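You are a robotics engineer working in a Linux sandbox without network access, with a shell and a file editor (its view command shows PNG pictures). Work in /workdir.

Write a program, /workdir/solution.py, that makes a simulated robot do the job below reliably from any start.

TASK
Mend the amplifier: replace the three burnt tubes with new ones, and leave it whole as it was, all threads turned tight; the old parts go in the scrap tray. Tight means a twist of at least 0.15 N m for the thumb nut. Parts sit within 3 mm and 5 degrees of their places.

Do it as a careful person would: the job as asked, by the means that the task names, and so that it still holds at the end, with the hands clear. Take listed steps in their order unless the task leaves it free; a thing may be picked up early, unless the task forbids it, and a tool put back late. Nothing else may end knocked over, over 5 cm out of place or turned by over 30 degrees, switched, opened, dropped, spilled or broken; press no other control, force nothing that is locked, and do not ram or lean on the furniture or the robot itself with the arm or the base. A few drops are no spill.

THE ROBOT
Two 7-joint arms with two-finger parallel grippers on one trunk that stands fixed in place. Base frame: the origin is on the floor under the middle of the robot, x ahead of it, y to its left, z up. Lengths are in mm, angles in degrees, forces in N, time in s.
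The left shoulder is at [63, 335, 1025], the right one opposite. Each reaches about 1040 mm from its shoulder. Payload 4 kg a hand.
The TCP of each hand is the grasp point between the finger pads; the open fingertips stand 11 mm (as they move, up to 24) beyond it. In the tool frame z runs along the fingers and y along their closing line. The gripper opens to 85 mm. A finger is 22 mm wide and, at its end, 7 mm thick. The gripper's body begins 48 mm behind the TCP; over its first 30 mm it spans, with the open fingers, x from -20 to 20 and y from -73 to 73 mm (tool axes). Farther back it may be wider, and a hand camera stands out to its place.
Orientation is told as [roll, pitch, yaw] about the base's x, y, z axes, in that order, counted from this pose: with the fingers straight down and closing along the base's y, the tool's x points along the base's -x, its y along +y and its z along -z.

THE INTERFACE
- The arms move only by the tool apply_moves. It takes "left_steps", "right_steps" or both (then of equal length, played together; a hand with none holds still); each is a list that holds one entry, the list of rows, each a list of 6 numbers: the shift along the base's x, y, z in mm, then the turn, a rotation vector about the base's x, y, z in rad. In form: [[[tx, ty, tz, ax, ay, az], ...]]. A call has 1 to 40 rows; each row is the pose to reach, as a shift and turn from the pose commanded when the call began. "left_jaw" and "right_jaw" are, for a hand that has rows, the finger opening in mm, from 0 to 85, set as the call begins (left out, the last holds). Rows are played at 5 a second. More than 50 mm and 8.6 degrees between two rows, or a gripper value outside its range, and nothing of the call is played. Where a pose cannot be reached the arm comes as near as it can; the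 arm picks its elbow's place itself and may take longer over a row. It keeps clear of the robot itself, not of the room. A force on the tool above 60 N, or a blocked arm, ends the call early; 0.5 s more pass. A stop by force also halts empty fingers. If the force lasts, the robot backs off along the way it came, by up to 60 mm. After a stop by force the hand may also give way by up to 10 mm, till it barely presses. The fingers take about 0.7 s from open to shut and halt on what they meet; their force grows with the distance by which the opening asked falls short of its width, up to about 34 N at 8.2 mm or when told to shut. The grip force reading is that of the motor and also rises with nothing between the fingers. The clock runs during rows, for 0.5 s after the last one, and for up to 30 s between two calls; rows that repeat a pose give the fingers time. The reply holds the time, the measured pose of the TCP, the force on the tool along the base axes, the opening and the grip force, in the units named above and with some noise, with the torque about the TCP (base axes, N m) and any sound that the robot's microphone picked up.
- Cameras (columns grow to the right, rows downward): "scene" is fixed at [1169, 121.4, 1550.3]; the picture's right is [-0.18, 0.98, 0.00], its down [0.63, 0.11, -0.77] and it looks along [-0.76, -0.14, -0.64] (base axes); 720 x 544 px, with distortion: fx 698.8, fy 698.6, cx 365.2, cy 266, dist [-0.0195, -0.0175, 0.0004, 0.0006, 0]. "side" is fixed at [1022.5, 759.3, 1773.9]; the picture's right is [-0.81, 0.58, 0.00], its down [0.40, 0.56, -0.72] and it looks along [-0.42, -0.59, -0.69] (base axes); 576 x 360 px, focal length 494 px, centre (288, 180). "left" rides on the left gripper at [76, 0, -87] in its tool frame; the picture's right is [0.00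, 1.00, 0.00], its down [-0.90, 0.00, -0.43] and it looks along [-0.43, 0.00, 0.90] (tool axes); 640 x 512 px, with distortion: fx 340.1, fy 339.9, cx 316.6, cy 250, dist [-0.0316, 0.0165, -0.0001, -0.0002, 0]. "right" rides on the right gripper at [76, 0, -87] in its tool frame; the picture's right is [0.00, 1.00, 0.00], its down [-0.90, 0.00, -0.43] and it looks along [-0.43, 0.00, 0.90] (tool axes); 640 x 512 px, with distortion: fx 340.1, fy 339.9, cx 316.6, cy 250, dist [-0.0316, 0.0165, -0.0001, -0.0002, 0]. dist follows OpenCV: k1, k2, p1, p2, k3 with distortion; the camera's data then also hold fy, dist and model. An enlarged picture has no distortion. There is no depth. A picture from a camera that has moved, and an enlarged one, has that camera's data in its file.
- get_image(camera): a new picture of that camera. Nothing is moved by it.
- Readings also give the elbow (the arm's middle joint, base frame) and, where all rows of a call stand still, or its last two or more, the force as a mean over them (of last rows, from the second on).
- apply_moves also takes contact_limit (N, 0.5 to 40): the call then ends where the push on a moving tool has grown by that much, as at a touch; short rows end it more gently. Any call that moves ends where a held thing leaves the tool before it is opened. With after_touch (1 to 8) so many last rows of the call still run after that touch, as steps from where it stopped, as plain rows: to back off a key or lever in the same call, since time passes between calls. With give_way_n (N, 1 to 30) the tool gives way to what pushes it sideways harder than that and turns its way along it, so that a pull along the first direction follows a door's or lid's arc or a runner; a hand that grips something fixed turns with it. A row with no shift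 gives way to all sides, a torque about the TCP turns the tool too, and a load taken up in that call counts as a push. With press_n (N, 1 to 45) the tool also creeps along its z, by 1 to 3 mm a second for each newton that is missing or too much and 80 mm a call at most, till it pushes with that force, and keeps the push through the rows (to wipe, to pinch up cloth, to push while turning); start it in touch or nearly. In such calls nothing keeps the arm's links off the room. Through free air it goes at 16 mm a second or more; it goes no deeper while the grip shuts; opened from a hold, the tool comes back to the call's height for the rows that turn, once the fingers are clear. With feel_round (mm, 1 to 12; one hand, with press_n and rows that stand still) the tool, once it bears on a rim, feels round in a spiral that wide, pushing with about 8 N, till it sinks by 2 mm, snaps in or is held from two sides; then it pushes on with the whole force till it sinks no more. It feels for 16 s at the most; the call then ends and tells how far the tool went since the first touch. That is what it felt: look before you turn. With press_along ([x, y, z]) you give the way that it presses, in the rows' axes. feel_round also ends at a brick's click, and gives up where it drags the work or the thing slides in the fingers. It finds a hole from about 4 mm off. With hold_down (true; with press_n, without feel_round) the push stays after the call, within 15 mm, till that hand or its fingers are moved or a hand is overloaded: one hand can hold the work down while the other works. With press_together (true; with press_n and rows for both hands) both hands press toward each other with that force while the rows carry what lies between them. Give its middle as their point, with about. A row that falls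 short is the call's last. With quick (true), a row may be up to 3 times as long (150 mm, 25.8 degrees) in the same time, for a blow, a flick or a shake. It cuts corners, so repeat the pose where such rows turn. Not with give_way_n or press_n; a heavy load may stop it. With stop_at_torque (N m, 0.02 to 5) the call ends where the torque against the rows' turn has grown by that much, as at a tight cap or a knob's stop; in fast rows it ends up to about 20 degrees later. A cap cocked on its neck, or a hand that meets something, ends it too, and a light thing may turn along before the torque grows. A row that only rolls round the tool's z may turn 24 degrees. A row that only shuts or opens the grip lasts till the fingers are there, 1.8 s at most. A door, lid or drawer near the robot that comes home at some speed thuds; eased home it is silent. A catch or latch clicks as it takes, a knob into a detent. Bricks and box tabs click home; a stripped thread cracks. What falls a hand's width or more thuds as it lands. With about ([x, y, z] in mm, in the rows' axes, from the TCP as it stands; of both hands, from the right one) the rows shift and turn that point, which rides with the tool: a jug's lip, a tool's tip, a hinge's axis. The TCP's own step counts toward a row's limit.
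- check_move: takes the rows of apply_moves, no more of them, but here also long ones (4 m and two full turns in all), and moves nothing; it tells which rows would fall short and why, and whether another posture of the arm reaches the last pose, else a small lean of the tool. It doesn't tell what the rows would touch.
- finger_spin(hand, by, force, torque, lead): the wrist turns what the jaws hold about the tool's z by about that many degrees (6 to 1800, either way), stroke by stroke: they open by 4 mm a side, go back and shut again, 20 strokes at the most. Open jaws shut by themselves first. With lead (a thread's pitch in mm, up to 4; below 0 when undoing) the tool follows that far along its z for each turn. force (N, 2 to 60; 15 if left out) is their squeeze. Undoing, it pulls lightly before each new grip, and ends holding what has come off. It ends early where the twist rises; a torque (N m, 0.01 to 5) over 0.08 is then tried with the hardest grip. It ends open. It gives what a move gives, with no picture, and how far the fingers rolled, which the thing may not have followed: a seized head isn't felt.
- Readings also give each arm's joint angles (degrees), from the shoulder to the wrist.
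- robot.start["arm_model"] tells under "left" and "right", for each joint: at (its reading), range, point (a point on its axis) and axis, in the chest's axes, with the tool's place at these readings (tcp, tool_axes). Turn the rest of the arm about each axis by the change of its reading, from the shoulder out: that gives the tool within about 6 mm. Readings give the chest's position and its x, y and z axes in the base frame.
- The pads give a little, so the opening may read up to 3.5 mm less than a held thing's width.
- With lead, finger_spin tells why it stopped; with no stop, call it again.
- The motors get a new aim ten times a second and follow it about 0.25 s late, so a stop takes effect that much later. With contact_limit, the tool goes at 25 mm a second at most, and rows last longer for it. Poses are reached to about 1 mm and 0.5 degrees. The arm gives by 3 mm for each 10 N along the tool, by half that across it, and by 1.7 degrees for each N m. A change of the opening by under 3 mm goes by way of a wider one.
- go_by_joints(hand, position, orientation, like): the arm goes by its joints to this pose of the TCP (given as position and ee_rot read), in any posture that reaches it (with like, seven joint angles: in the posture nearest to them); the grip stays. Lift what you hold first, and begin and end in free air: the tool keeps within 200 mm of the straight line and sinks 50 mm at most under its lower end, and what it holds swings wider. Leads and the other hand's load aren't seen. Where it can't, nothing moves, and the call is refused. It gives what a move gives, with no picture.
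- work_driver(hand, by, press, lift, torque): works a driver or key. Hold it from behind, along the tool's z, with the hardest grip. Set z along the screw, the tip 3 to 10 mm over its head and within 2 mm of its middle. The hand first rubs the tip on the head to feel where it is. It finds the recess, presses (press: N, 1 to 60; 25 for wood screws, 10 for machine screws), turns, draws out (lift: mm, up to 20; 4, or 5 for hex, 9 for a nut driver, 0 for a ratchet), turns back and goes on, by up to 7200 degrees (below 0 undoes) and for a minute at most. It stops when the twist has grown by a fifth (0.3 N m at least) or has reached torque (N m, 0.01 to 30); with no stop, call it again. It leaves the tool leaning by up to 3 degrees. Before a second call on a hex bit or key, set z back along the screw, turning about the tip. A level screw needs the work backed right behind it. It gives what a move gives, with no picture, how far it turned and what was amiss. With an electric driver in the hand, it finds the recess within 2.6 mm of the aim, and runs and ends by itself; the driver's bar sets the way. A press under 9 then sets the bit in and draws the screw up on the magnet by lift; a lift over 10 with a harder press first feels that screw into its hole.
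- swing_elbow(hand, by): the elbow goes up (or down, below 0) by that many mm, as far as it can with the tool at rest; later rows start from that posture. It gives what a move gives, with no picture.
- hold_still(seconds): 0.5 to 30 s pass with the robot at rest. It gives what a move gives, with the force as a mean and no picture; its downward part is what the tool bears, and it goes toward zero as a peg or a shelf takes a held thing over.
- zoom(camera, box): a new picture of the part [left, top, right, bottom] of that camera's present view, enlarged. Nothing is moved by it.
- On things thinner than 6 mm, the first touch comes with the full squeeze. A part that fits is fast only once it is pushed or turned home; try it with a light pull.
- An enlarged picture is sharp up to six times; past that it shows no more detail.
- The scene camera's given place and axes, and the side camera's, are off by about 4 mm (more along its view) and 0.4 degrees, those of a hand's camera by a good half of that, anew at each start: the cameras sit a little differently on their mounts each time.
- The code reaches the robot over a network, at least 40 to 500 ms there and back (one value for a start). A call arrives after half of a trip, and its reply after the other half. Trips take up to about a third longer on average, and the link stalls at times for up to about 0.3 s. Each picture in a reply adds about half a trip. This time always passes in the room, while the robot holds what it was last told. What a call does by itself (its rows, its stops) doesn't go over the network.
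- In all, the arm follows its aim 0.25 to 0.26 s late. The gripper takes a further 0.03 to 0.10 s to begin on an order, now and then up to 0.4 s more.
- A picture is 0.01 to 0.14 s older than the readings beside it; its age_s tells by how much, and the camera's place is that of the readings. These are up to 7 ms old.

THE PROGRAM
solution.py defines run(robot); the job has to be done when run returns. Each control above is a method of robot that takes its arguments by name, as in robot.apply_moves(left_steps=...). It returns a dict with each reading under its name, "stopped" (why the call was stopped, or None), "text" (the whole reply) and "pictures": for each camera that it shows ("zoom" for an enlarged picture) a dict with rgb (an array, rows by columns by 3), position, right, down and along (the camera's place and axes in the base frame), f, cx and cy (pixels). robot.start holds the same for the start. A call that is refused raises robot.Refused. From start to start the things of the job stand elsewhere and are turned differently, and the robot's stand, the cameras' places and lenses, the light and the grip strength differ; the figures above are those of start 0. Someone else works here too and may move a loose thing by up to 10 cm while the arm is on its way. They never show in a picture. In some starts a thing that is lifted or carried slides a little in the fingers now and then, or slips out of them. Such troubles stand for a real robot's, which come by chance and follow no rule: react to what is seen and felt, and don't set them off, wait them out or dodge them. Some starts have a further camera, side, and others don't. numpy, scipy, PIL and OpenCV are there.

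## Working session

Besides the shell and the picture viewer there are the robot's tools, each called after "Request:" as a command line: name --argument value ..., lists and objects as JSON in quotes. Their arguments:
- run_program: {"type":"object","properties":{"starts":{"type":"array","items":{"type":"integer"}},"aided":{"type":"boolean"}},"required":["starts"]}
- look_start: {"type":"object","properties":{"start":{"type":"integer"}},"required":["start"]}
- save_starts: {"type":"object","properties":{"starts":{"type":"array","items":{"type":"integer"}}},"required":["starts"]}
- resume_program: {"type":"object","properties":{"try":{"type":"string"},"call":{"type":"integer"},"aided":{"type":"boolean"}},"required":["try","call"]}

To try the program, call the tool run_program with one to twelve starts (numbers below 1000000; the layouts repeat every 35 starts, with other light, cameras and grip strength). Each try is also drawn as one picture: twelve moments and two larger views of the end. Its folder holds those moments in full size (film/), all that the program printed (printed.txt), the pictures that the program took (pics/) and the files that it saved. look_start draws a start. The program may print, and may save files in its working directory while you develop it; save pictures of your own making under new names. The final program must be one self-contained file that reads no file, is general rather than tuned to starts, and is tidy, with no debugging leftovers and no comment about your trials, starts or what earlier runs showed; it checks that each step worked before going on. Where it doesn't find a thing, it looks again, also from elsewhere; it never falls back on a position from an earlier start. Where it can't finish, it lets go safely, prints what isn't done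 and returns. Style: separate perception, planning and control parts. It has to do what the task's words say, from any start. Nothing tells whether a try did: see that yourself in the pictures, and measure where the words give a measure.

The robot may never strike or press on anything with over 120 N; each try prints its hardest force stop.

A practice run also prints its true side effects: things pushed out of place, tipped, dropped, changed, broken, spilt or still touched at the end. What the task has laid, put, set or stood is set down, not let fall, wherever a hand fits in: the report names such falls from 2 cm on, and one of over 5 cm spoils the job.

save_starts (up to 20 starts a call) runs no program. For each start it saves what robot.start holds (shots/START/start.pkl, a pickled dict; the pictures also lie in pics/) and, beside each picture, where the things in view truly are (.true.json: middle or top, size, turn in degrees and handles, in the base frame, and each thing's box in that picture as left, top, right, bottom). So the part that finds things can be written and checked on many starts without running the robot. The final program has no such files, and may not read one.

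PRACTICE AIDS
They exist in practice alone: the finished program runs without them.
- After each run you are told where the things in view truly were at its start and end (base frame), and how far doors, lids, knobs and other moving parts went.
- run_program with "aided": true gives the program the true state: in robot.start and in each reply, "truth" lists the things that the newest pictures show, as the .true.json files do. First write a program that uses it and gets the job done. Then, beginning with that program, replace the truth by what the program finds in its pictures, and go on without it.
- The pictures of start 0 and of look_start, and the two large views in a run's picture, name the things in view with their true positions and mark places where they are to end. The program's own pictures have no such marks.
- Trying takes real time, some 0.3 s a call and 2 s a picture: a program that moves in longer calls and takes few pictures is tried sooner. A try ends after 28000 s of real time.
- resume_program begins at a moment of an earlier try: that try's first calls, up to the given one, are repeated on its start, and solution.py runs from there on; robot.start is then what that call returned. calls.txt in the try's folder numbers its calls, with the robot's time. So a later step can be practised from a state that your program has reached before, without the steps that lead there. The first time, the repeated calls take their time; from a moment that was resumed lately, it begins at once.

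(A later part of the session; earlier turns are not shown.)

```bash
cd /workdir && ls && wc -l src/* && grep -n "TROUBLE\|FAILED\|CHECK\|SHORT\|thud\|INJECT" runs/025_start19/log.txt | head -60; cat runs/025_start19/printed.txt | tail -20
```

```text
__pycache__
backup
build.sh
dev
m.png
m2.png
mont.py
pics
runs
shots
solution.py
src
start0
summ.py
   116 src/00_head.py
   301 src/10_shapes.py
   276 src/20_view.py
   122 src/22_search.py
   251 src/24_find.py
   107 src/40_kin.py
   327 src/42_plan.py
   231 src/50_hand.py
   248 src/52_look.py
   383 src/54_job.py
  2362 total
10:123 INJECT shift scrap tray
11:123 INJECT shift new power tube
23:384    apply_moves right ['heard: thud']  [543.  -23.3 829.4] 42.0
42:454 TROUBLE Astray the scrap tray is not where it should be ['scrap', 'set_down', 'carry', 'recheck']
124:982 TROUBLE Astray the thumb nut is not where it should be ['fetch', 'grasp', 'approach', 'recheck']
136:1153 TROUBLE Hemmed no way was found to take hold of the thumb nut ['start_nut', 'carry', 'fetch', 'next_leg']
146:1240 TROUBLE Hemmed no way was found to take hold of the thumb nut ['start_nut', 'carry', 'fetch', 'next_leg']
152:1294 TROUBLE Astray the thumb nut is not where it should be ['fetch', 'grasp', 'approach', 'recheck']
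162:1400 TROUBLE Hemmed no way was found to take hold of the thumb nut ['start_nut', 'carry', 'fetch', 'next_leg']
175:1552 TROUBLE Hemmed no way was found to take hold of the thumb nut ['start_nut', 'carry', 'fetch', 'next_leg']
176:1552 FAILED screw the thumb nut tight: no way was found to take hold of the thumb nut
Not done:
screw the thumb nut tight: no way was found to take hold of the thumb nut
```

```bash
cd /workdir && grep -n "TROUBLE\|FAILED\|CHECK\|SHORT\|thud\|INJECT" runs/025_start33/log.txt | head -60; cat runs/025_start33/printed.txt | tail -20; wc -l runs/025_start33/log.txt
```

```text
3:30   CHECK right hand would fall short: row 16 (row 16: joint 6 at its end (1 is at the shoulder); short by 5.0 mm and 98.0 degrees; another posture of the arm reaches the last pose)
12:144 INJECT shift amplifier
16:160 TROUBLE Astray the thumb nut is not where it should be ['unscrew', 'straddle_nut', 'approach', 'recheck']
23:202 TROUBLE Trouble the thumb nut does not come free ['set_down', 'carry', 'fetch', 'grasp', 'lift']
29:225 TROUBLE Trouble the thumb nut does not come free ['set_down', 'carry', 'fetch', 'grasp', 'lift']
35:244 TROUBLE Trouble the thumb nut does not come free ['set_down', 'carry', 'fetch', 'grasp', 'lift']
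41:264 TROUBLE Trouble the thumb nut does not come free ['set_down', 'carry', 'fetch', 'grasp', 'lift']
47:282 TROUBLE Trouble the thumb nut does not come free ['set_down', 'carry', 'fetch', 'grasp', 'lift']
53:301 TROUBLE Trouble the thumb nut does not come free ['set_down', 'carry', 'fetch', 'grasp', 'lift']
57:308 TROUBLE Astray the guard is not where it should be ['fetch', 'grasp', 'approach', 'recheck']
64:337 TROUBLE Trouble the guard does not come free ['set_down', 'carry', 'fetch', 'grasp', 'lift']
70:355 TROUBLE Trouble the guard does not come free ['set_down', 'carry', 'fetch', 'grasp', 'lift']
76:371 TROUBLE Trouble the guard does not come free ['set_down', 'carry', 'fetch', 'grasp', 'lift']
82:389 TROUBLE Trouble the guard does not come free ['set_down', 'carry', 'fetch', 'grasp', 'lift']
88:406 TROUBLE Trouble the guard does not come free ['set_down', 'carry', 'fetch', 'grasp', 'lift']
89:406 FAILED take off the guard: the guard does not come free
93:407 TROUBLE Astray the guard is not where it should be ['fetch', 'grasp', 'approach', 'recheck']
100:440 TROUBLE Trouble the guard does not come free ['put_on_guard', 'carry', 'fetch', 'grasp', 'lift']
106:457 TROUBLE Trouble the guard does not come free ['put_on_guard', 'carry', 'fetch', 'grasp', 'lift']
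112:475 TROUBLE Trouble the guard does not come free ['put_on_guard', 'carry', 'fetch', 'grasp', 'lift']
118:492 TROUBLE Trouble the guard does not come free ['put_on_guard', 'carry', 'fetch', 'grasp', 'lift']
121:493 TROUBLE Astray the guard is not where it should be ['fetch', 'grasp', 'approach', 'recheck']
122:493 FAILED put the guard back: the guard is not where it should be
Not done:
take off the guard: the guard does not come free
put the guard back: the guard is not where it should be
125 runs/025_start33/log.txt
```

```bash
cd /workdir && cat src/54_job.py
```

```text
class Handler:
    """Picks things up, carries them and sets them down."""

    def __init__(self, crew, planner, lookout):
        self.crew, self.planner, self.lookout, self.scene = crew, planner, lookout, planner.scene

    def free_arms(self):
        """The arms that hold nothing, each with the cost of using it."""
        return {hand.arm: 1.0 * (hand in self.crew.parked) for hand in self.crew.hands if not hand.load}

    def plan(self, shape, goals, holds=None):
        """A hand, a hold and a stance to take a thing to one of the goals; None where there is no way."""
        plan = self.planner.transfer(self.free_arms(), self.lookout.make_sure(shape), holds or holds_of(shape), goals)
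        return plan and (next(hand for hand in self.crew.hands if hand.arm is plan[0]), *plan[1:])

    def approach(self, hand, shape, stance):
        """Bring the open fingers round a thing, after a last look at it from above."""
        thing = self.scene[shape]
        self.crew.travel(hand, self.planner.hover(hand.arm, stance.tool, thing, False), [stance.tool], stance.jaw)
        in_socket = shape.kind and self.scene.is_on(thing, AMPLIFIER) and thing.tilt < 3
        self.lookout.recheck(hand, AMPLIFIER if in_socket else shape)
        tool = self.scene[shape].pose @ thing.pose.inverse() @ stance.tool
        hover = hand.pose
        if hand.feel(hand.arm.within_reach(tool.raised(40)), tool.raised(20), tool) and hand.pose.gap(tool)[0] > 2.5:
            hand.glide(hover, speed=60.0)
            raise Astray(thing)
        hand.settle(tool)

    def grasp(self, hand, shape, hold, stance):
        self.approach(hand, shape, stance)
        hand.stay(jaw=0)
        if not -3.5 < hand.opening - width_of(shape, hold.grip) < 2.0:
            hand.stay(jaw=stance.jaw)
            hand.rise(70)
            raise Astray(self.scene[shape])
        self.lift(hand, shape, hold.grip)

    def lift(self, hand, shape, grip):
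        hand.load = Thing(shape, grip)
        self.scene.drop(shape)
        if hand.feel(hand.pose.raised(20), hand.arm.within_reach(hand.pose.raised(32)), speed=20.0, limit=25.0):
            self.release(hand, hand.opening + 10)
            raise Trouble(f"the {shape.name} does not come free")

    def next_leg(self, shape, goals):
        """The goals themselves, or else the first stopovers on the way to them, with a plan to take a thing there."""
        for _ in range(4):
            plan = self.plan(shape, goals)
            if plan:
                return goals, plan
            goals = self.planner.stopovers(self.free_arms(), self.scene[shape], goals)
        raise Hemmed(shape)

    def fetch(self, shape, goals):
        """Take a thing in a hold that suits the goals, setting it down on the way as often as that takes."""
        for _ in range(6):
            places, (hand, hold, stance) = self.next_leg(shape, goals)
            self.grasp(hand, shape, hold, stance)
            if places is goals:
                return
            self.set_down(shape, places)
            self.lookout.doubt(self.scene[shape])
        raise Trouble(f"the {shape.name} does not stay as it is set down")

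    def carry(self, shape, goals):
        """Have a thing in hand just above one of the goals. Gives the hand and its stance at that goal."""
        if not self.crew.holder_of(shape):
            self.fetch(shape, goals)
        hand = self.crew.holder_of(shape)
        for _ in range(3):
            planned = self.planner.best_stance(hand.arm, shape, hand.load.pose, goals)
            if not planned:
                break
            there = Thing(shape, planned.goal.world(self.scene))
            self.crew.travel(hand, self.planner.hover(hand.arm, planned.tool, there, True), [planned.tool])
            if planned.goal.base:
                self.lookout.recheck(hand, planned.goal.base)
            self.lookout.check_load(hand)
            stance = self.planner.stance(hand.arm, shape, hand.load.pose, planned.goal, 60.0)
            if stance and max(stance.tool.gap(planned.tool)) < 12:
                return hand, stance
        raise Trouble(f"the {shape.name} cannot be put in its place as it is held")

    def lower(self, hand, stance, start, end, limit, speed=10.0):
        """Come down on a stance from start mm above it till there is a touch. Gives the height that is left."""
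        if not hand.feel(hand.arm.within_reach(stance.tool.raised(max(start, 30))), stance.tool.raised(start)):
            hand.settle(stance.tool.raised(start))
            hand.feel(stance.tool.raised(end), speed=speed, limit=limit)
        return self.height(hand, stance)

    @staticmethod
    def height(hand, stance):
        return hand.pose.p[2] - stance.tool.p[2]

    def set_down(self, shape, goals, too_high=6.0):
        hand, stance = self.carry(shape, goals)
        if not -7.0 < self.lower(hand, stance, 12, -9, 3.0) < too_high:
            hand.rise(40)
            raise Trouble(f"the {shape.name} did not come down where it should")
        self.release(hand, stance.jaw, stance.goal.world(self.scene))

    def to_bench(self, shape):
        self.set_down(shape, self.planner.bench_rests(shape))

    def release(self, hand, jaw, pose=None):
        thing, hand.load = hand.carried(), None
        self.scene.put(Thing(thing.shape, pose or thing.pose))
        hand.stay(jaw=jaw)
        hand.rise(60)

    def put_aside(self, hand):
        """Get rid of a load safely; at worst it is lowered onto the bare bench just as it is held."""
        shape, spots = hand.load.shape, []
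        for goals in self.planner.places_aside(shape, hand.carried().middle):
            spots += [goal.pose for goal in goals if not goal.base]
            try:
                return self.set_down(shape, goals)
            except Astray:
                raise
            except Trouble:
                continue
        if spots:
            self.crew.travel(hand, hand.arm.within_reach(Pose(spots[0].at_height(self.scene.level + 170).p, TOOL_DOWN)))
        if not spots or not hand.feel(hand.pose.at_height(self.scene.level), limit=3.0):
            raise Trouble(f"there is no safe place for the {shape.name}")
        self.release(hand, hand.opening + 14)
        self.lookout.doubt(self.scene[shape])


class Repair:
    """The steps of the job. Each goes by what the scene holds, so it can be begun again after a mishap."""

    TRIES = 6
    NUT_THREAD, NUT_PITCH, TIGHT = 6.0, 1.0, 0.25
    NUT_HOLDS = nut_holds()[:3]
    NUT_GRIP = NUT_HOLDS[0].grip

    def __init__(self, robot):
        self.scene = Scene(BENCH_LEVEL)
        self.planner = Planner(self.scene)
        self.crew = Crew(robot, self.planner)
        self.lookout = Lookout(self.crew, self.planner)
        self.handler = Handler(self.crew, self.planner, self.lookout)
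        self.sockets = {RECTIFIER: RECTIFIER_SOCKET, POWER: POWER_SOCKET}
        self.undone = []

    def run(self):
        if self.attempt("find the amplifier", self.lookout.survey) and self.attempt("unscrew the thumb nut", self.take_off_nut):
            self.persist(self.handler.set_down, NUT, self.planner.nut_rests())
            if self.attempt("take off the guard", self.take_off_guard):
                self.change_tubes()
            if self.attempt("put the guard back", self.put_on_guard) and not self.attempt("screw the thumb nut tight", self.put_on_nut):
                self.attempt("leave the guard in its place", self.put_on_guard)
        for hand in self.crew.hands:
            self.attempt(f"take the {hand.name} hand clear", self.crew.park, hand)
        print("\n".join(["Not done:"] + self.undone) if self.undone else "The amplifier is mended.")

    def attempt(self, what, step, *arguments):
        """Do a step that the job needs. Gives whether it worked, and notes it if not."""
        trouble = self.persist(step, *arguments)
        if trouble:
            self.undone.append(f"{what}: {trouble}")
        return not trouble

    def persist(self, step, *arguments):
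        """Try a step till it works. If it does not, free the hands and give the last trouble."""
        last = None
        for count in range(self.TRIES):
            try:
                for base in (AMPLIFIER, TRAY):
                    if base in self.scene:
                        self.lookout.make_sure(base)
                if isinstance(last, Hemmed):
                    self.make_room(last.shape)
                step(*arguments)
                return None
            except Astray as astray:
                self.lookout.doubt(astray.believed)
                last = astray
            except Missing as missing:
                last = missing
                break
            except Trouble as trouble:
                last = trouble
                if count % 2:
                    self.free_hands()
        self.free_hands()
        return last

    def make_room(self, shape):
        """If it is the guard that keeps the hands from a thing, move the guard, and take the thing to a free place."""
        def free_with(guard_pose):
            with self.scene.supposing(GUARD, guard_pose):
                return self.handler.plan(shape, self.planner.bench_rests(shape))

        self.free_hands()
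        thing = self.lookout.make_sure(shape)
        if shape is GUARD or free_with(self.lookout.make_sure(GUARD).pose) or not free_with(None):
            return self.lookout.doubt(thing)
        if free_with(self.scene[AMPLIFIER].pose @ GUARD_SEAT):
            self.put_on_guard()
        else:
            self.handler.to_bench(GUARD)
        self.handler.to_bench(shape)

    def free_hands(self):
        for hand in self.crew.hands:
            try:
                if hand.load:
                    self.handler.put_aside(hand)
            except Astray as astray:
                self.lookout.doubt(astray.believed)
            except Trouble as trouble:
                print(f"The {hand.name} hand could not let go: {trouble}")

    def sits_at(self, shape, place, within=2.5):
        """Whether a thing is believed to be at this place of the amplifier."""
        if self.crew.holder_of(shape):
            return False
        pose = self.scene[AMPLIFIER].pose.inverse() @ self.lookout.make_sure(shape).pose
        return np.linalg.norm(pose.p - place.p) < within and angle_between(pose.axis, place.axis) < 4

    def check_seat(self, shape, place):
        """Look whether a part that was let go sits where it belongs."""
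        seen = self.lookout.measure(shape)
        if seen.support < STILL_THERE:
            raise Astray(seen)
        self.scene.put(seen)
        if not self.sits_at(shape, place):
            raise Trouble(f"the {shape.name} does not sit in its place")
        self.scene.put(Thing(shape, self.scene[AMPLIFIER].pose @ place))

    # ---- The thumb nut

    def take_off_nut(self):
        if self.sits_at(NUT, NUT_SEAT, self.NUT_THREAD + 3):
            self.unscrew()

    def straddle_nut(self, goals):
        """Put the open fingers of a hand that can take the nut to a goal straight round it on its stud."""
        plan = self.handler.plan(NUT, goals, self.NUT_HOLDS)
        if not plan:
            raise Trouble("no hand reaches the thumb nut")
        self.handler.approach(plan[0], NUT, plan[2])
        return plan[0]

    def spin_nut(self, hand, way, **options):
        """A few turns; the fingers first go to a height at which they cannot miss the nut or rub on the guard."""
        lowest = (self.scene[AMPLIFIER].pose @ NUT_SEAT @ self.NUT_GRIP.inverse()).p
        z = np.clip(hand.pose.p[2], lowest[2], lowest[2] + self.NUT_THREAD + 1)
        hand.settle(hand.arm.within_reach(Pose(self.scene[NUT].pose.at_height(z).p, turn_onto(hand.pose.axis, -UP) @ hand.pose.R)))
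        return hand.call("finger_spin", hand=hand.name, by=1800 * way, lead=self.NUT_PITCH * way, **options)["stopped"] or ""

    def unscrew(self):
        hand = self.straddle_nut(self.planner.nut_rests())
        for count in range(9):
            stopped = self.spin_nut(hand, -1, force=20 if count < 4 else 34)
            if stopped or count > 2:
                hand.stay(jaw=0)
                if hand.opening > width_of(NUT) - 3.5 and not hand.feel(hand.pose.raised(8), speed=8.0, limit=4.0):
                    return self.handler.lift(hand, NUT, self.NUT_GRIP)
                hand.stay(jaw=width_of(NUT) + 12)
        hand.rise(60)
        raise Trouble("the thumb nut does not come off")

    def put_on_nut(self):
        if not self.sits_at(NUT, NUT_SEAT, self.NUT_THREAD + 3):
            self.put_on_guard()
            self.start_nut()
        hand = self.straddle_nut([Goal(AMPLIFIER, NUT_SEAT)])
        tight = any("torque asked for" in self.spin_nut(hand, 1, force=20, torque=self.TIGHT) and self.resists(hand) for _ in range(8))
        hand.stay(jaw=width_of(NUT) + 18)
        hand.rise(60)
        self.scene.put(Thing(NUT, self.scene[AMPLIFIER].pose @ NUT_SEAT))
        if not tight:
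            raise Trouble("the thumb nut does not get tight")
        self.check_seat(NUT, NUT_SEAT)

    def start_nut(self):
        """Sink the nut over the plain tip of the stud till it meets the thread."""
        for _ in range(3):
            hand, stance = self.handler.carry(NUT, [Goal(AMPLIFIER, NUT_SEAT)])
            if self.handler.lower(hand, stance, 24, 1, 3.0) > self.NUT_THREAD + 3.5:
                hand.feel_round(4, 6)
            if self.handler.height(hand, stance) < self.NUT_THREAD + 3.5:
                return self.handler.release(hand, stance.jaw, stance.goal.world(self.scene).raised(self.NUT_THREAD))
            hand.rise(30)
        raise Trouble("the thumb nut does not go onto its stud")

    def resists(self, hand):
        """Whether the nut stands up to more than the twist that counts as tight."""
        hand.stay(jaw=0)
        start = hand.pose
        turns = [Pose(start.p, yawed(-1.5 * count) @ start.R) for count in range(1, 21)]
        stopped = hand.play(start, turns, stop_at_torque=self.TIGHT + 0.03) or ""
        hand.stay(jaw=width_of(NUT) + 12)
        return "torque grew" in stopped

    # ---- The guard

    def take_off_guard(self):
        if self.crew.holder_of(GUARD) or self.covers_tubes(self.lookout.make_sure(GUARD)):
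            self.handler.set_down(GUARD, GUARD_RESTS)

    def covers_tubes(self, guard):
        return self.scene.is_on(guard, AMPLIFIER) and self.scene[AMPLIFIER].pose.local(guard.middle)[0] < 60

    def put_on_guard(self):
        if self.sits_at(GUARD, GUARD_SEAT):
            return
        for _ in range(3):
            hand, stance = self.handler.carry(GUARD, [Goal(AMPLIFIER, GUARD_SEAT)])
            self.handler.lower(hand, stance, 27, -4, 4.0, 15.0)
            for _ in range(3):
                if self.handler.height(hand, stance) > 3:
                    hand.feel_round(4, 8)
            if self.handler.height(hand, stance) < 4:
                self.handler.release(hand, stance.jaw, stance.goal.world(self.scene))
                return self.check_seat(GUARD, GUARD_SEAT)
            hand.rise(30)
        raise Trouble("the guard does not go onto its posts")

    # ---- The tubes

    def change_tubes(self):
        if self.attempt("tell which preamp tube is burnt", self.lookout.tell_preamps_apart):
            self.sockets[PREAMP] = min(PREAMP_SOCKETS, key=lambda along: abs(along - self.scene[AMPLIFIER].pose.local(self.scene[PREAMP.burnt].middle)[1]))
        for kind in sorted(self.sockets, key=lambda kind: kind.length):
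            self.attempt(f"scrap the {kind.burnt.name}", self.scrap, kind.burnt)
        still_in = [rider.shape for rider in self.scene.riders(AMPLIFIER)]
        due = sorted((kind for kind in self.sockets if kind.burnt not in still_in), key=self.hardship)
        put_off = [kind for kind in due if self.persist(self.put_in, kind)]
        for kind in put_off:
            self.attempt(f"put in the {kind.new.name}", self.put_in, kind)

    def hardship(self, kind):
        """Standing tubes go first: they may hide or hem in the others."""
        return (self.scene[kind.new].tilt > 5) - self.scene[kind.new].support if kind.new in self.scene else 2.0

    def scrap(self, shape):
        self.lookout.make_sure(TRAY)
        if self.crew.holder_of(shape) or not self.scene.is_on(self.lookout.make_sure(shape), TRAY):
            self.take_off_guard()
            self.handler.set_down(shape, self.planner.tray_goals(shape), too_high=35.0)
            pins = self.scene[shape].pose
            self.scene.put(Thing(shape, Pose(pins.p, yawed(bearing(pins.axis)) @ spin([0, 1, 0], 90))))
            self.lookout.review_tray(shape)

    def put_in(self, kind):
        shape, place = kind.new, seat(self.sockets[kind])
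        if self.sits_at(shape, place):
            return
        self.take_off_guard()
        for _ in range(3):
            hand, stance = self.handler.carry(shape, [Goal(AMPLIFIER, place)])
            if self.plug_in(hand, stance):
                self.handler.release(hand, stance.jaw, stance.goal.world(self.scene))
                return self.check_seat(shape, place)
            hand.rise(30, speed=25.0)
        raise Trouble(f"the {shape.name} does not go into its socket")

    def plug_in(self, hand, stance):
        """Push the held tube home. Gives whether it then stands up to a light pull."""
        if self.handler.lower(hand, stance, 14, -2, 4.0, 8.0) > 4:
            hand.feel_round(5, 12)
        push_home = functools.partial(hand.feel, hand.pose.raised(-10), speed=7.0, limit=12.0)
        push_home()
        if self.handler.height(hand, stance) > 4:
            return False
        home = hand.pose
        for _ in range(5):
            hand.play(home, [home.raised(0.8)] * 2)
            if hand.force()[2] < -2.0 or hand.pose.p[2] > home.p[2] + 1.5:
                break
        holds = hand.pose.p[2] < home.p[2] + 1.5
        push_home()
        return holds


def run(robot):
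    Repair(robot).run()
```

```bash
cd /workdir && sed -n 1,60p runs/025_start33/log.txt | cut -c1-260; echo; cat dev/scramble.py
```

```text
0 STEP find the amplifier
30   JUMP right [ -34.    20.5   -6.1   70.5    2.2   88.9 -161.9]
30   CHECK right hand would fall short: row 16 (row 16: joint 6 at its end (1 is at the shoulder); short by 5.0 mm and 98.0 degrees; another posture of the arm reaches the last pose)
68  calibrate 4 <guard [653.8 -56.  937.8] tilt0 b21.4 s0.65 ERR[-0.2  1.  -0.2] tilt0> [2.4 0.3 1.3] [-0.01, 0.17, -0.01]
75  calibrate 4 <guard [653.6 -56.  938.5] tilt0 b21.4 s0.66 ERR[-0.4  1.   0.5] tilt0> [2.8 0.8 0.9] [0.06, 0.06, 0.02]
144  calibrate 4 <guard [654.  -57.  938.2] tilt0 b21.4 s0.62 ERR[0.  0.  0.2] tilt0> [ 0.   0.5 -0.4] [0.04, 0.04, 0.34]
144  find#28 1s scrap tray <scrap tray [ 670.1 -335.   815.1] tilt0 b-6.5 s0.83 >
144  find#28 5s tube holder <tube holder [705.4 221.6 812.2] tilt0 b-3.0 s0.64 ERR[-0.6  0.6 -0.8] tilt0>
144  find#28 1s new rectifier tube <new rectifier tube [685.9 282.8 852.6] tilt0 b-0.0 s0.59 ERR[-0.1  0.8 -0.4] tilt0>
144  find#28 0s new power tube <new power tube [799.4 195.6 837. ] tilt0 b-0.0 s0.62 ERR[ 0.4  0.6 -0. ] tilt0>
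144  find#28 1s new preamp tube <new preamp tube [629.4 236.4 826. ] tilt0 b0.0 s0.47 ERR[-0.6  0.4  0. ] tilt0>
144 INJECT shift amplifier
144 STEP unscrew the thumb nut
144  plan 2s thumb nut 14 arm1 lean0 c0.0+3.2 jaw42 tilt0
160  confirm#28 <thumb nut [624.3  -7.1 951. ] tilt0 b21.4 s0.08 ERR[-29.7  49.9  -0. ] tilt0> moved [ 0.6  3.9 -0. ]
160 TROUBLE Astray the thumb nut is not where it should be ['unscrew', 'straddle_nut', 'approach', 'recheck']
179  find#32 2s thumb nut <thumb nut [654.3 -56.5 950.1] tilt1 b0.0 s0.52 ERR[ 0.3  0.5 -0.9] tilt0>
179  plan 2s thumb nut 14 arm1 lean8 c2.0+4.4 jaw42 tilt9
187  confirm#32 <thumb nut [653.5 -56.  950.2] tilt1 b0.0 s0.54 ERR[-0.5  1.  -0.8] tilt0> moved [-0.8  0.5  0.1]
193  at thumb nut left [651.1 -54.4 971. ] [ 44.  58.  47.  33. -40.  89.   9.]
198    apply_moves left [] stopped in row 10 (left hand): the arm was blocked; the commanded pose is now the measured one [651.8 -55.  971.5] 23.3
199  release thumb nut  [-1.8  1.2  0.4]
202 TROUBLE Trouble the thumb nut does not come free ['set_down', 'carry', 'fetch', 'grasp', 'lift']
202  plan 2s thumb nut 14 arm1 lean8 c2.0+3.9 jaw42 tilt6
209  confirm#33 <thumb nut [653.3 -55.6 951.1] tilt2 b150.2 s0.52 ERR[-0.7  1.4  0.1] tilt0> moved [-0.2  0.3 -0. ]
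216  at thumb nut left [652.4 -53.5 971.1] [  40.   63.   55.   21.  -54.   99. -143.]
221    apply_moves left [] stopped in row 10 (left hand): the arm was blocked; the commanded pose is now the measured one [652.  -53.4 971.3] 23.9
222  release thumb nut  [-0.2  0.4  1. ]
225 TROUBLE Trouble the thumb nut does not come free ['set_down', 'carry', 'fetch', 'grasp', 'lift']
225  plan 2s thumb nut 14 arm1 lean8 c2.0+3.7 jaw42 tilt8
228  confirm#34 <thumb nut [653.4 -55.7 951. ] tilt1 b-59.4 s0.53 ERR[-0.6  1.3 -0. ] tilt0> moved [ 0.2 -0.3  0. ]
235  at thumb nut left [652.9 -53.3 971.1] [  42.   62.   59.   26.  -56.   97. -141.]
240    apply_moves left [] stopped in row 10 (left hand): the arm was blocked; the commanded pose is now the measured one [652.5 -53.7 971.3] 23.3
241  release thumb nut  [-2.3 -0.3 -0.6]
244 TROUBLE Trouble the thumb nut does not come free ['set_down', 'carry', 'fetch', 'grasp', 'lift']
244  plan 2s thumb nut 14 arm1 lean8 c2.0+3.5 jaw42 tilt7
248  confirm#35 <thumb nut [653.2 -55.7 950.9] tilt1 b-59.4 s0.52 ERR[-0.8  1.3 -0.1] tilt0> moved [-0.4 -0.2  0. ]
254  at thumb nut left [652.1 -54.3 970.5] [  42.   62.   56.   26.  -53.   96. -141.]
259    apply_moves left [] stopped in row 10 (left hand): the arm was blocked; the commanded pose is now the measured one [652.4 -53.8 971.4] 23.3
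260  release thumb nut  [ 0.6  0.3 -0.2]
264 TROUBLE Trouble the thumb nut does not come free ['set_down', 'carry', 'fetch', 'grasp', 'lift']
264  plan 2s thumb nut 14 arm1 lean8 c2.0+3.4 jaw42 tilt7
267  confirm#36 <thumb nut [653.4 -55.7 951. ] tilt1 b-59.4 s0.53 ERR[-0.6  1.3  0. ] tilt0> moved [-0.1  0.1  0. ]
273  at thumb nut left [653.  -53.9 971.6] [  42.   62.   56.   26.  -53.   96. -141.]
278    apply_moves left [] stopped in row 10 (left hand): the arm was blocked; the commanded pose is now the measured one [652.5 -54.1 972.1] 22.8
279  release thumb nut  [-1.6 -1.3 -0.4]
282 TROUBLE Trouble the thumb nut does not come free ['set_down', 'carry', 'fetch', 'grasp', 'lift']
282  plan 2s thumb nut 14 arm1 lean8 c2.0+3.3 jaw42 tilt7
285  confirm#37 <thumb nut [653.  -55.4 951.6] tilt1 b-59.3 s0.52 ERR[-1.   1.6  0.6] tilt0> moved [-0.6  0.7 -0.1]
292  at thumb nut left [652.  -53.4 971.8] [  41.   62.   56.   25.  -53.   97. -142.]
296    apply_moves left [] stopped in row 10 (left hand): the arm was blocked; the commanded pose is now the measured one [651.5 -52.9 972.2] 22.6
297  release thumb nut  [-0.8  0.  -0.2]
301 TROUBLE Trouble the thumb nut does not come free ['set_down', 'carry', 'fetch', 'grasp', 'lift']
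301 STEP take off the guard
301  plan 0s guard 2 arm1 lean25 c1.0+0.3 jaw70 tilt25
308  confirm#38 <guard [632.8 -12.2 938.5] tilt0 b23.6 s0.18 ERR[-21.2  44.8   0.5] tilt0> moved [ 9.2 -1.2  0. ]
308 TROUBLE Astray the guard is not where it should be ['fetch', 'grasp', 'approach', 'recheck']
319  find#42 2s guard <guard [653.8 -56.1 938. ] tilt1 b21.0 s0.57 ERR[-0.2  0.9 -0. ] tilt0>
319  plan 0s guard 2 arm1 lean25 c1.0+0.3 jaw70 tilt25
324  confirm#42 <guard [653.4 -55.9 938. ] tilt1 b21.1 s0.48 ERR[-0.6  1.1  0. ] tilt0> moved [-0.4  0.2  0. ]



# ---------------- fresh layouts and moved things, development only
import os
def lain(yaw, tilt=92): return yawed(yaw) @ spin([0, 1, 0], tilt)
SCRAMBLE = {
 1: [(PREAMP, AMPLIFIER, [138, 70], np.eye(3))],
 25: [(POWER, AMPLIFIER, [25, 174], lain(-46))],
 32: [(POWER, HOLDER, [83, -29], lain(133)), (PREAMP, HOLDER, [72, 24], lain(160, 90))],
}
SHIFT = {19: [(TRAY, [50, -60]), (POWER.new, [-60, 60])], 33: [(AMPLIFIER, [-30, 45])]}
plain_run = run
def run(robot):
    s = int(os.getcwd().split("start")[-1])
    if s == 19:
        plain_slack = Kinematics.slack
        Kinematics.slack = lambda self, pose: plain_slack(self, pose) - 32 * (self.outward < 0)
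    if s in SCRAMBLE:
        r = STATE["repair"] = Repair(robot)
        r.lookout.survey()
        for kind, base, xy, R in SCRAMBLE[s]:
            b = r.scene[base].pose
            pose = resting(kind.new, b.R @ R, r.scene.level).shifted(b.point([*xy, 0]) * [1, 1, 0])
            log("SCRAMBLE", kind.name, pose.p, r.persist(r.handler.set_down, kind.new, [Goal(None, pose)]))
        for hand in r.crew.hands:
            r.crew.park(hand); hand.stay(jaw=85)
        robot.start.update(r.crew.left.readings)
        LOG.clear(); log("BEGIN")
    def shift(result, lookout):
        for shape, by in SHIFT.get(s, []):
            t = lookout.scene[shape]
            lookout.scene.move(Thing(shape, t.pose.shifted([*by, 0]), t.support))
            if shape in lookout.sought: lookout.sought[shape] = [lookout.scene[shape]]
            log("INJECT shift", shape.name)
    wrap(Lookout, "survey", shift)
    plain_run(robot)
```

```bash
cd /workdir && sed -n 1,45p runs/025_start19/log.txt | cut -c1-260; echo ...; sed -n 112,180p runs/025_start19/log.txt | cut -c1-260
```

```text
0 STEP find the amplifier
42  calibrate 4 <guard [651.2 -51.6 938.2] tilt0 b-6.6 s0.62 ERR[0.2 0.4 0.2] tilt0> [ 0.3 -0.3 -1.7] [-0.02, 0.03, -0.0]
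48  calibrate 4 <guard [651.1 -51.6 938.6] tilt0 b-6.7 s0.62 ERR[0.1 0.4 0.6] tilt0> [ 0.3 -0.1 -2.4] [0.03, 0.03, 0.04]
123  calibrate 4 <guard [650.4 -52.4 938.1] tilt0 b-6.8 s0.63 ERR[-0.6 -0.4  0.1] tilt0> [ 0.5  1.4 -4.8] [-0.08, 0.16, -0.09]
123  find#28 1s scrap tray <scrap tray [ 713.3 -330.7  814.9] tilt0 b3.7 s0.74 >
123  find#28 5s tube holder <tube holder [679.1 216.6 813.3] tilt0 b15.3 s0.70 ERR[0.1 0.6 0.3] tilt0>
123  find#28 1s new rectifier tube <new rectifier tube [648.3 346.6 839.8] tilt0 b0.0 s0.61 ERR[0.3 0.6 0.8] tilt0>
123  find#28 0s new power tube <new power tube [659.1 154.1 851.8] tilt0 b-0.0 s0.60 ERR[0.1 1.1 0.8] tilt0>
123  find#28 1s new preamp tube <new preamp tube [794.4 206.4 826.6] tilt0 b0.0 s0.51 ERR[0.4 0.4 0.6] tilt0>
123 INJECT shift scrap tray
123 INJECT shift new power tube
123 STEP unscrew the thumb nut
123  plan 0s thumb nut 14 arm-1 lean3 c0.8+3.9 jaw42 tilt3
145  confirm#28 <thumb nut [650.9 -51.8 951.1] tilt0 b-6.7 s0.60 ERR[-0.1  0.2  0.1] tilt0> moved [-0.2 -0.2 -0. ]
153  at thumb nut right [650.4 -52.7 970.3] [ 26.  50.   3.  42.  -2.  85. 164.]
222    finger_spin right ['fingers rolled: -720.0']  [649.5 -52.9 973. ] 35.0
293    finger_spin right ['fingers rolled: -720.0']  [649.2 -53.1 976.3] 35.0
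362    finger_spin right ['fingers rolled: -730.0'] it has come off its thread and is still held [648.7 -53.2 984.7] 23.0
371  inhand#29 <thumb nut [543.7 -23.2 884.8] tilt5 b0.1 s0.48 ERR[-0.3  0.8  0.8] tilt3> foot [1.3 0.2 2.8] ang4.9 prior ERR[0.4 0.7 3.6] tilt3
371  over thumb nut right [542.8 -23.8 828.9] tilt5 c2.3 jaw42 op23.0 [ 18.  46. -29.  70.  22.  69. 133.]
383  lowered [0.2 0.5 0.5]
383  release thumb nut [0.2 0.3 0.5] [-0.1  0.5 -0.3]
384    apply_moves right ['heard: thud']  [543.  -23.3 829.4] 42.0
386 STEP take off the guard
386  plan 0s guard 2 arm-1 lean25 c3.1+0.2 jaw70 tilt25
391  confirm#30 <guard [651.4 -51.5 938.6] tilt0 b-6.7 s0.57 ERR[0.4 0.5 0.6] tilt0> moved [0.3 0.1 0. ]
398  at guard right [648.4 -80.5 947.8] [  2.  45. -20.  65. -10.  62.  72.]
405  confirm#31 <amplifier [673.8 -54.4 880.1] tilt0 b-6.8 s0.50 ERR[-0.7  0.5  0.1] tilt0> moved [-0.1 -0.1  0. ]
405  inhand#32 <guard [723.  -60.4 936.2] tilt0 b-14.6 s0.45 ERR[-0.   0.6  0.2] tilt1> foot [-0.4  0.2  0. ] ang0.3 prior ERR[-0.2  1.1  0.4] tilt1
405  over guard right [715.2 -88.2 912.3] tilt25 c0.6 jaw70 op51.9 [  4.  52. -17.  51.  -9.  66.  66.]
416  lowered [-0.1 -0.1 -0.5]
416  release guard [ 0.  -0.2 -0.4] [0.1 0.7 0.3]
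420 STEP tell which preamp tube is burnt
432  cap new second preamp tube 28.833333333333336
432  cap burnt preamp tube 173.16666666666666
432 STEP scrap the burnt preamp tube
432  plan 2s burnt preamp tube 48 arm-1 lean20 c0.3+1.9 jaw39 tilt20
436  confirm#35 <amplifier [673.8 -54.1 880.2] tilt0 b-6.8 s0.40 ERR[-0.7  0.8  0.2] tilt0> moved [0.1 0.3 0. ]
444  at burnt preamp tube right [645.3 -94.3 901.8] [  26.   43.   23.   76.  -39.   58. -103.]
448    apply_moves right ['heard: pop']  [645.  -95.2 933.9] 20.4
454  confirm#36 <scrap tray [ 755.7 -387.6  814.9] tilt0 b4.6 s0.09 ERR[ 41.7 -57.6  -0.1] tilt0> moved [-7.6  3.1 -0. ]
454 TROUBLE Astray the scrap tray is not where it should be ['scrap', 'set_down', 'carry', 'recheck']
476  find#40 1s scrap tray <scrap tray [ 713.8 -330.3  815.1] tilt0 b3.8 s0.81 ERR[-0.2 -0.3  0.1] tilt0>
480  confirm#40 <scrap tray [ 713.8 -330.4  815.1] tilt0 b3.7 s0.70 ERR[-0.2 -0.4  0.1] tilt0> moved [ 0.1 -0.1  0. ]
480  inhand#41 <burnt preamp tube [ 686.7 -285.4  903.9] tilt50 b-176.3 s0.46 ERR[0.7 0.6 2.9] tilt52> foot [ 1.8  0.1 -1.4] ang1.9 prior ERR[-0.7  0.6  0. ] tilt52
...
930  plan 0s guard 1 arm-1 lean25 c3.1+0.6 jaw70 tilt25
934  confirm#81 <guard [722.2 -60.1 903.3] tilt0 b-14.5 s0.62 ERR[0.2 0.9 1.3] tilt0> moved [-0.4 -0.  -0.1]
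941  at guard right [715.3 -87.5 912.7] [ -5.  59. -45.  54.  18.  63.  52.]
948  confirm#82 <amplifier [673.2 -54.1 880.4] tilt0 b-6.8 s0.52 ERR[-0.3  0.8  0.4] tilt0> moved [-0.8  0.1 -0. ]
948  inhand#83 <guard [652.3 -51.1 970.6] tilt1 b-6.8 s0.45 ERR[0.3 0.9 0.6] tilt0> foot [-0.3  0.1  0.4] ang0.3 prior ERR[0.2 1.  1.1] tilt0
948  over guard right [646.9 -80.3 948.2] tilt25 c0.2 jaw70 op52.1 [ -8.  50. -48.  61.  14.  68.  56.]
959  lowered [0.  0.  0.6]
959  release guard [0.  0.  0.6] [ 0.1 -0.4 -0.2]
972  measure#86 <guard [650.1 -51.2 939. ] tilt2 b-6.7 s0.67 ERR[0.1 0.8 1. ] tilt0> local [ -0.1   0.2 144.1] 2.2
972 STEP screw the thumb nut tight
972  plan 1s thumb nut 1 arm-1 lean3 c0.8+0.1 jaw42 tilt3
982  confirm#86 <thumb nut [538.9 -24.5 807.1] tilt0 b0.0 s0.07 ERR[ 34.9  -0.5 800.1] tilt180> moved [-5.1 -0.9 -0. ]
982 TROUBLE Astray the thumb nut is not where it should be ['fetch', 'grasp', 'approach', 'recheck']
1001  find#90 4s thumb nut
1023  find#93 9s thumb nut
1056  find#96 9s thumb nut
1086  find#99 8s thumb nut
1115  find#102 2s thumb nut
1135  find#105 7s thumb nut <thumb nut [ 885.2 -199.7  798.6] tilt38 b-0.3 s0.34 ERR[ 381.2 -175.7  791.6] tilt180> <thumb nut [ 881.9 -133.6  796.6] tilt59 b0.3 s0.32 ERR[ 377.9 -109.6  789.6] tilt180> <thumb nut [ 887.3 -260.1  798.8] tilt37 b-2.1 s0.32 ERR[
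1153  find#108 7s thumb nut <thumb nut [ 823.2 -258.1  800.8] tilt92 b-178.4 s0.72 ERR[ 319.2 -234.1  793.8] tilt180>
1153  plan 0s thumb nut 1 None
1153  plan 0s thumb nut 28 None
1153  plan 0s thumb nut 32 None
1153  plan 0s thumb nut 32 None
1153 TROUBLE Hemmed no way was found to take hold of the thumb nut ['start_nut', 'carry', 'fetch', 'next_leg']
1153  plan 0s thumb nut 192 None
1153  plan 0s thumb nut 192 None
1195  find#111 8s thumb nut <thumb nut [ 825.  -268.3  804.6] tilt126 b-179.7 s0.33 ERR[ 321.  -244.3  797.6] tilt180> <thumb nut [ 824.9 -199.4  803.4] tilt127 b179.9 s0.31 ERR[ 320.9 -175.4  796.4] tilt180> <thumb nut [ 825.5 -241.4  802.9] tilt127 b-178.1 s
1214  find#114 6s thumb nut <thumb nut [ 835.4 -317.8  796.4] tilt117 b-178.2 s0.33 ERR[ 331.4 -293.8  789.4] tilt180>
1240  find#117 6s thumb nut <thumb nut [ 883.9 -259.7  805.4] tilt46 b-1.2 s0.49 ERR[ 379.9 -235.7  798.4] tilt180> <thumb nut [ 884.4 -335.6  802.9] tilt133 b178.6 s0.33 ERR[ 380.4 -311.6  795.9] tilt180> <thumb nut [ 885.5 -317.9  801.9] tilt133 b-178.6 s0.3
1240  plan 0s thumb nut 1 None
1240  plan 0s thumb nut 28 None
1240  plan 0s thumb nut 32 None
1240  plan 0s thumb nut 32 None
1240 TROUBLE Hemmed no way was found to take hold of the thumb nut ['start_nut', 'carry', 'fetch', 'next_leg']
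1240  plan 0s thumb nut 192 None
1240  plan 0s thumb nut 192 None
1276  find#120 8s thumb nut <thumb nut [ 822.5 -244.7  811.2] tilt90 b-178.4 s0.61 ERR[ 318.5 -220.7  804.2] tilt180> <thumb nut [ 823.4 -276.   812. ] tilt91 b-178.5 s0.52 ERR[ 319.4 -252.   805. ] tilt180>
1276  plan 0s thumb nut 1 arm-1 lean62 c6.0+9.5 jaw42 tilt28
1294  confirm#120 <thumb nut [ 826.4 -241.9  811.2] tilt90 b177.3 s0.11 ERR[ 322.4 -217.9  804.2] tilt180> moved [3.9 2.3 0. ]
1294 TROUBLE Astray the thumb nut is not where it should be ['fetch', 'grasp', 'approach', 'recheck']
1313  find#124 7s thumb nut <thumb nut [ 882.9 -242.   798.6] tilt55 b-1.2 s0.32 ERR[ 378.9 -218.   791.6] tilt180> <thumb nut [ 878.2 -200.2  809. ] tilt47 b-0.3 s0.30 ERR[ 374.2 -176.2  802. ] tilt180> <thumb nut [ 835.2 -299.2  799.1] tilt126 b-177.8 s0.28 
1332  find#127 7s thumb nut <thumb nut [ 823.2 -253.1  795.8] tilt65 b0.6 s0.31 ERR[ 319.2 -229.1  788.8] tilt180>
1354  find#130 8s thumb nut <thumb nut [ 880.8 -241.4  799.2] tilt64 b-1.2 s0.35 ERR[ 376.8 -217.4  792.2] tilt180> <thumb nut [ 824.8 -241.8  804.4] tilt127 b-178.2 s0.31 ERR[ 320.8 -217.8  797.4] tilt180> <thumb nut [ 824.8 -199.6  804. ] tilt127 b179.9 s0.3
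1381  find#133 8s thumb nut <thumb nut [ 882.1 -121.7  796.6] tilt59 b0.1 s0.34 ERR[378.1 -97.7 789.6] tilt180> <thumb nut [ 885.5 -199.8  798.5] tilt37 b-2.7 s0.33 ERR[ 381.5 -175.8  791.5] tilt180> <thumb nut [ 887.2 -254.   799.2] tilt37 b-3.0 s0.29 ERR[ 38
1400  find#136 7s thumb nut <thumb nut [ 822.6 -169.9  800.7] tilt93 b180.0 s0.75 ERR[ 318.6 -145.9  793.7] tilt180> <thumb nut [ 822.4 -133.5  807.8] tilt92 b179.8 s0.70 ERR[ 318.4 -109.5  800.8] tilt180> <thumb nut [822.5 -94.5 807.4] tilt92 b179.9 s0.70 ERR
1400  plan 0s thumb nut 1 None
1400  plan 0s thumb nut 28 None
1400  plan 0s thumb nut 32 None
1400  plan 0s thumb nut 32 None
1400 TROUBLE Hemmed no way was found to take hold of the thumb nut ['start_nut', 'carry', 'fetch', 'next_leg']
1400  plan 0s thumb nut 192 None
1400  plan 0s thumb nut 192 None
1442  find#139 9s thumb nut <thumb nut [ 823.5 -129.8  808. ] tilt129 b179.9 s0.33 ERR[ 319.5 -105.8  801. ] tilt180>
1463  find#142 7s thumb nut <thumb nut [ 877.9 -286.4  811.8] tilt124 b178.3 s0.37 ERR[ 373.9 -262.4  804.8] tilt180> <thumb nut [ 822.9 -183.9  795.5] tilt64 b-0.4 s0.29 ERR[ 318.9 -159.9  788.5] tilt180>
1479  find#145 7s thumb nut <thumb nut [ 875.2 -292.7  808.3] tilt63 b-1.2 s0.35 ERR[ 371.2 -268.7  801.3] tilt180> <thumb nut [ 821.9 -263.7  830.8] tilt89 b-179.9 s0.34 ERR[ 317.9 -239.7  823.8] tilt180>
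1497  find#148 7s thumb nut
1524  find#151 9s thumb nut <thumb nut [ 882.3 -195.4  795.8] tilt59 b0.4 s0.34 ERR[ 378.3 -171.4  788.8] tilt180> <thumb nut [ 887.6 -113.6  795.8] tilt35 b-0.8 s0.30 ERR[383.6 -89.6 788.8] tilt180>
1552  find#154 7s thumb nut <thumb nut [ 822.1 -195.2  804.8] tilt91 b179.9 s0.55 ERR[ 318.1 -171.2  797.8] tilt180> <thumb nut [ 822.6 -242.9  804.9] tilt92 b-178.1 s0.54 ERR[ 318.6 -218.9  797.9] tilt180>
1552  plan 0s thumb nut 1 None
1552  plan 0s thumb nut 28 None
1552  plan 0s thumb nut 32 None
1552  plan 0s thumb nut 32 None
1552 TROUBLE Hemmed no way was found to take hold of the thumb nut ['start_nut', 'carry', 'fetch', 'next_leg']
1552 FAILED screw the thumb nut tight: no way was found to take hold of the thumb nut
1552 STEP leave the guard in its place
1552 STEP take the right hand clear
1583 STEP take the left hand clear
1583 END cpu 293.621661043
```

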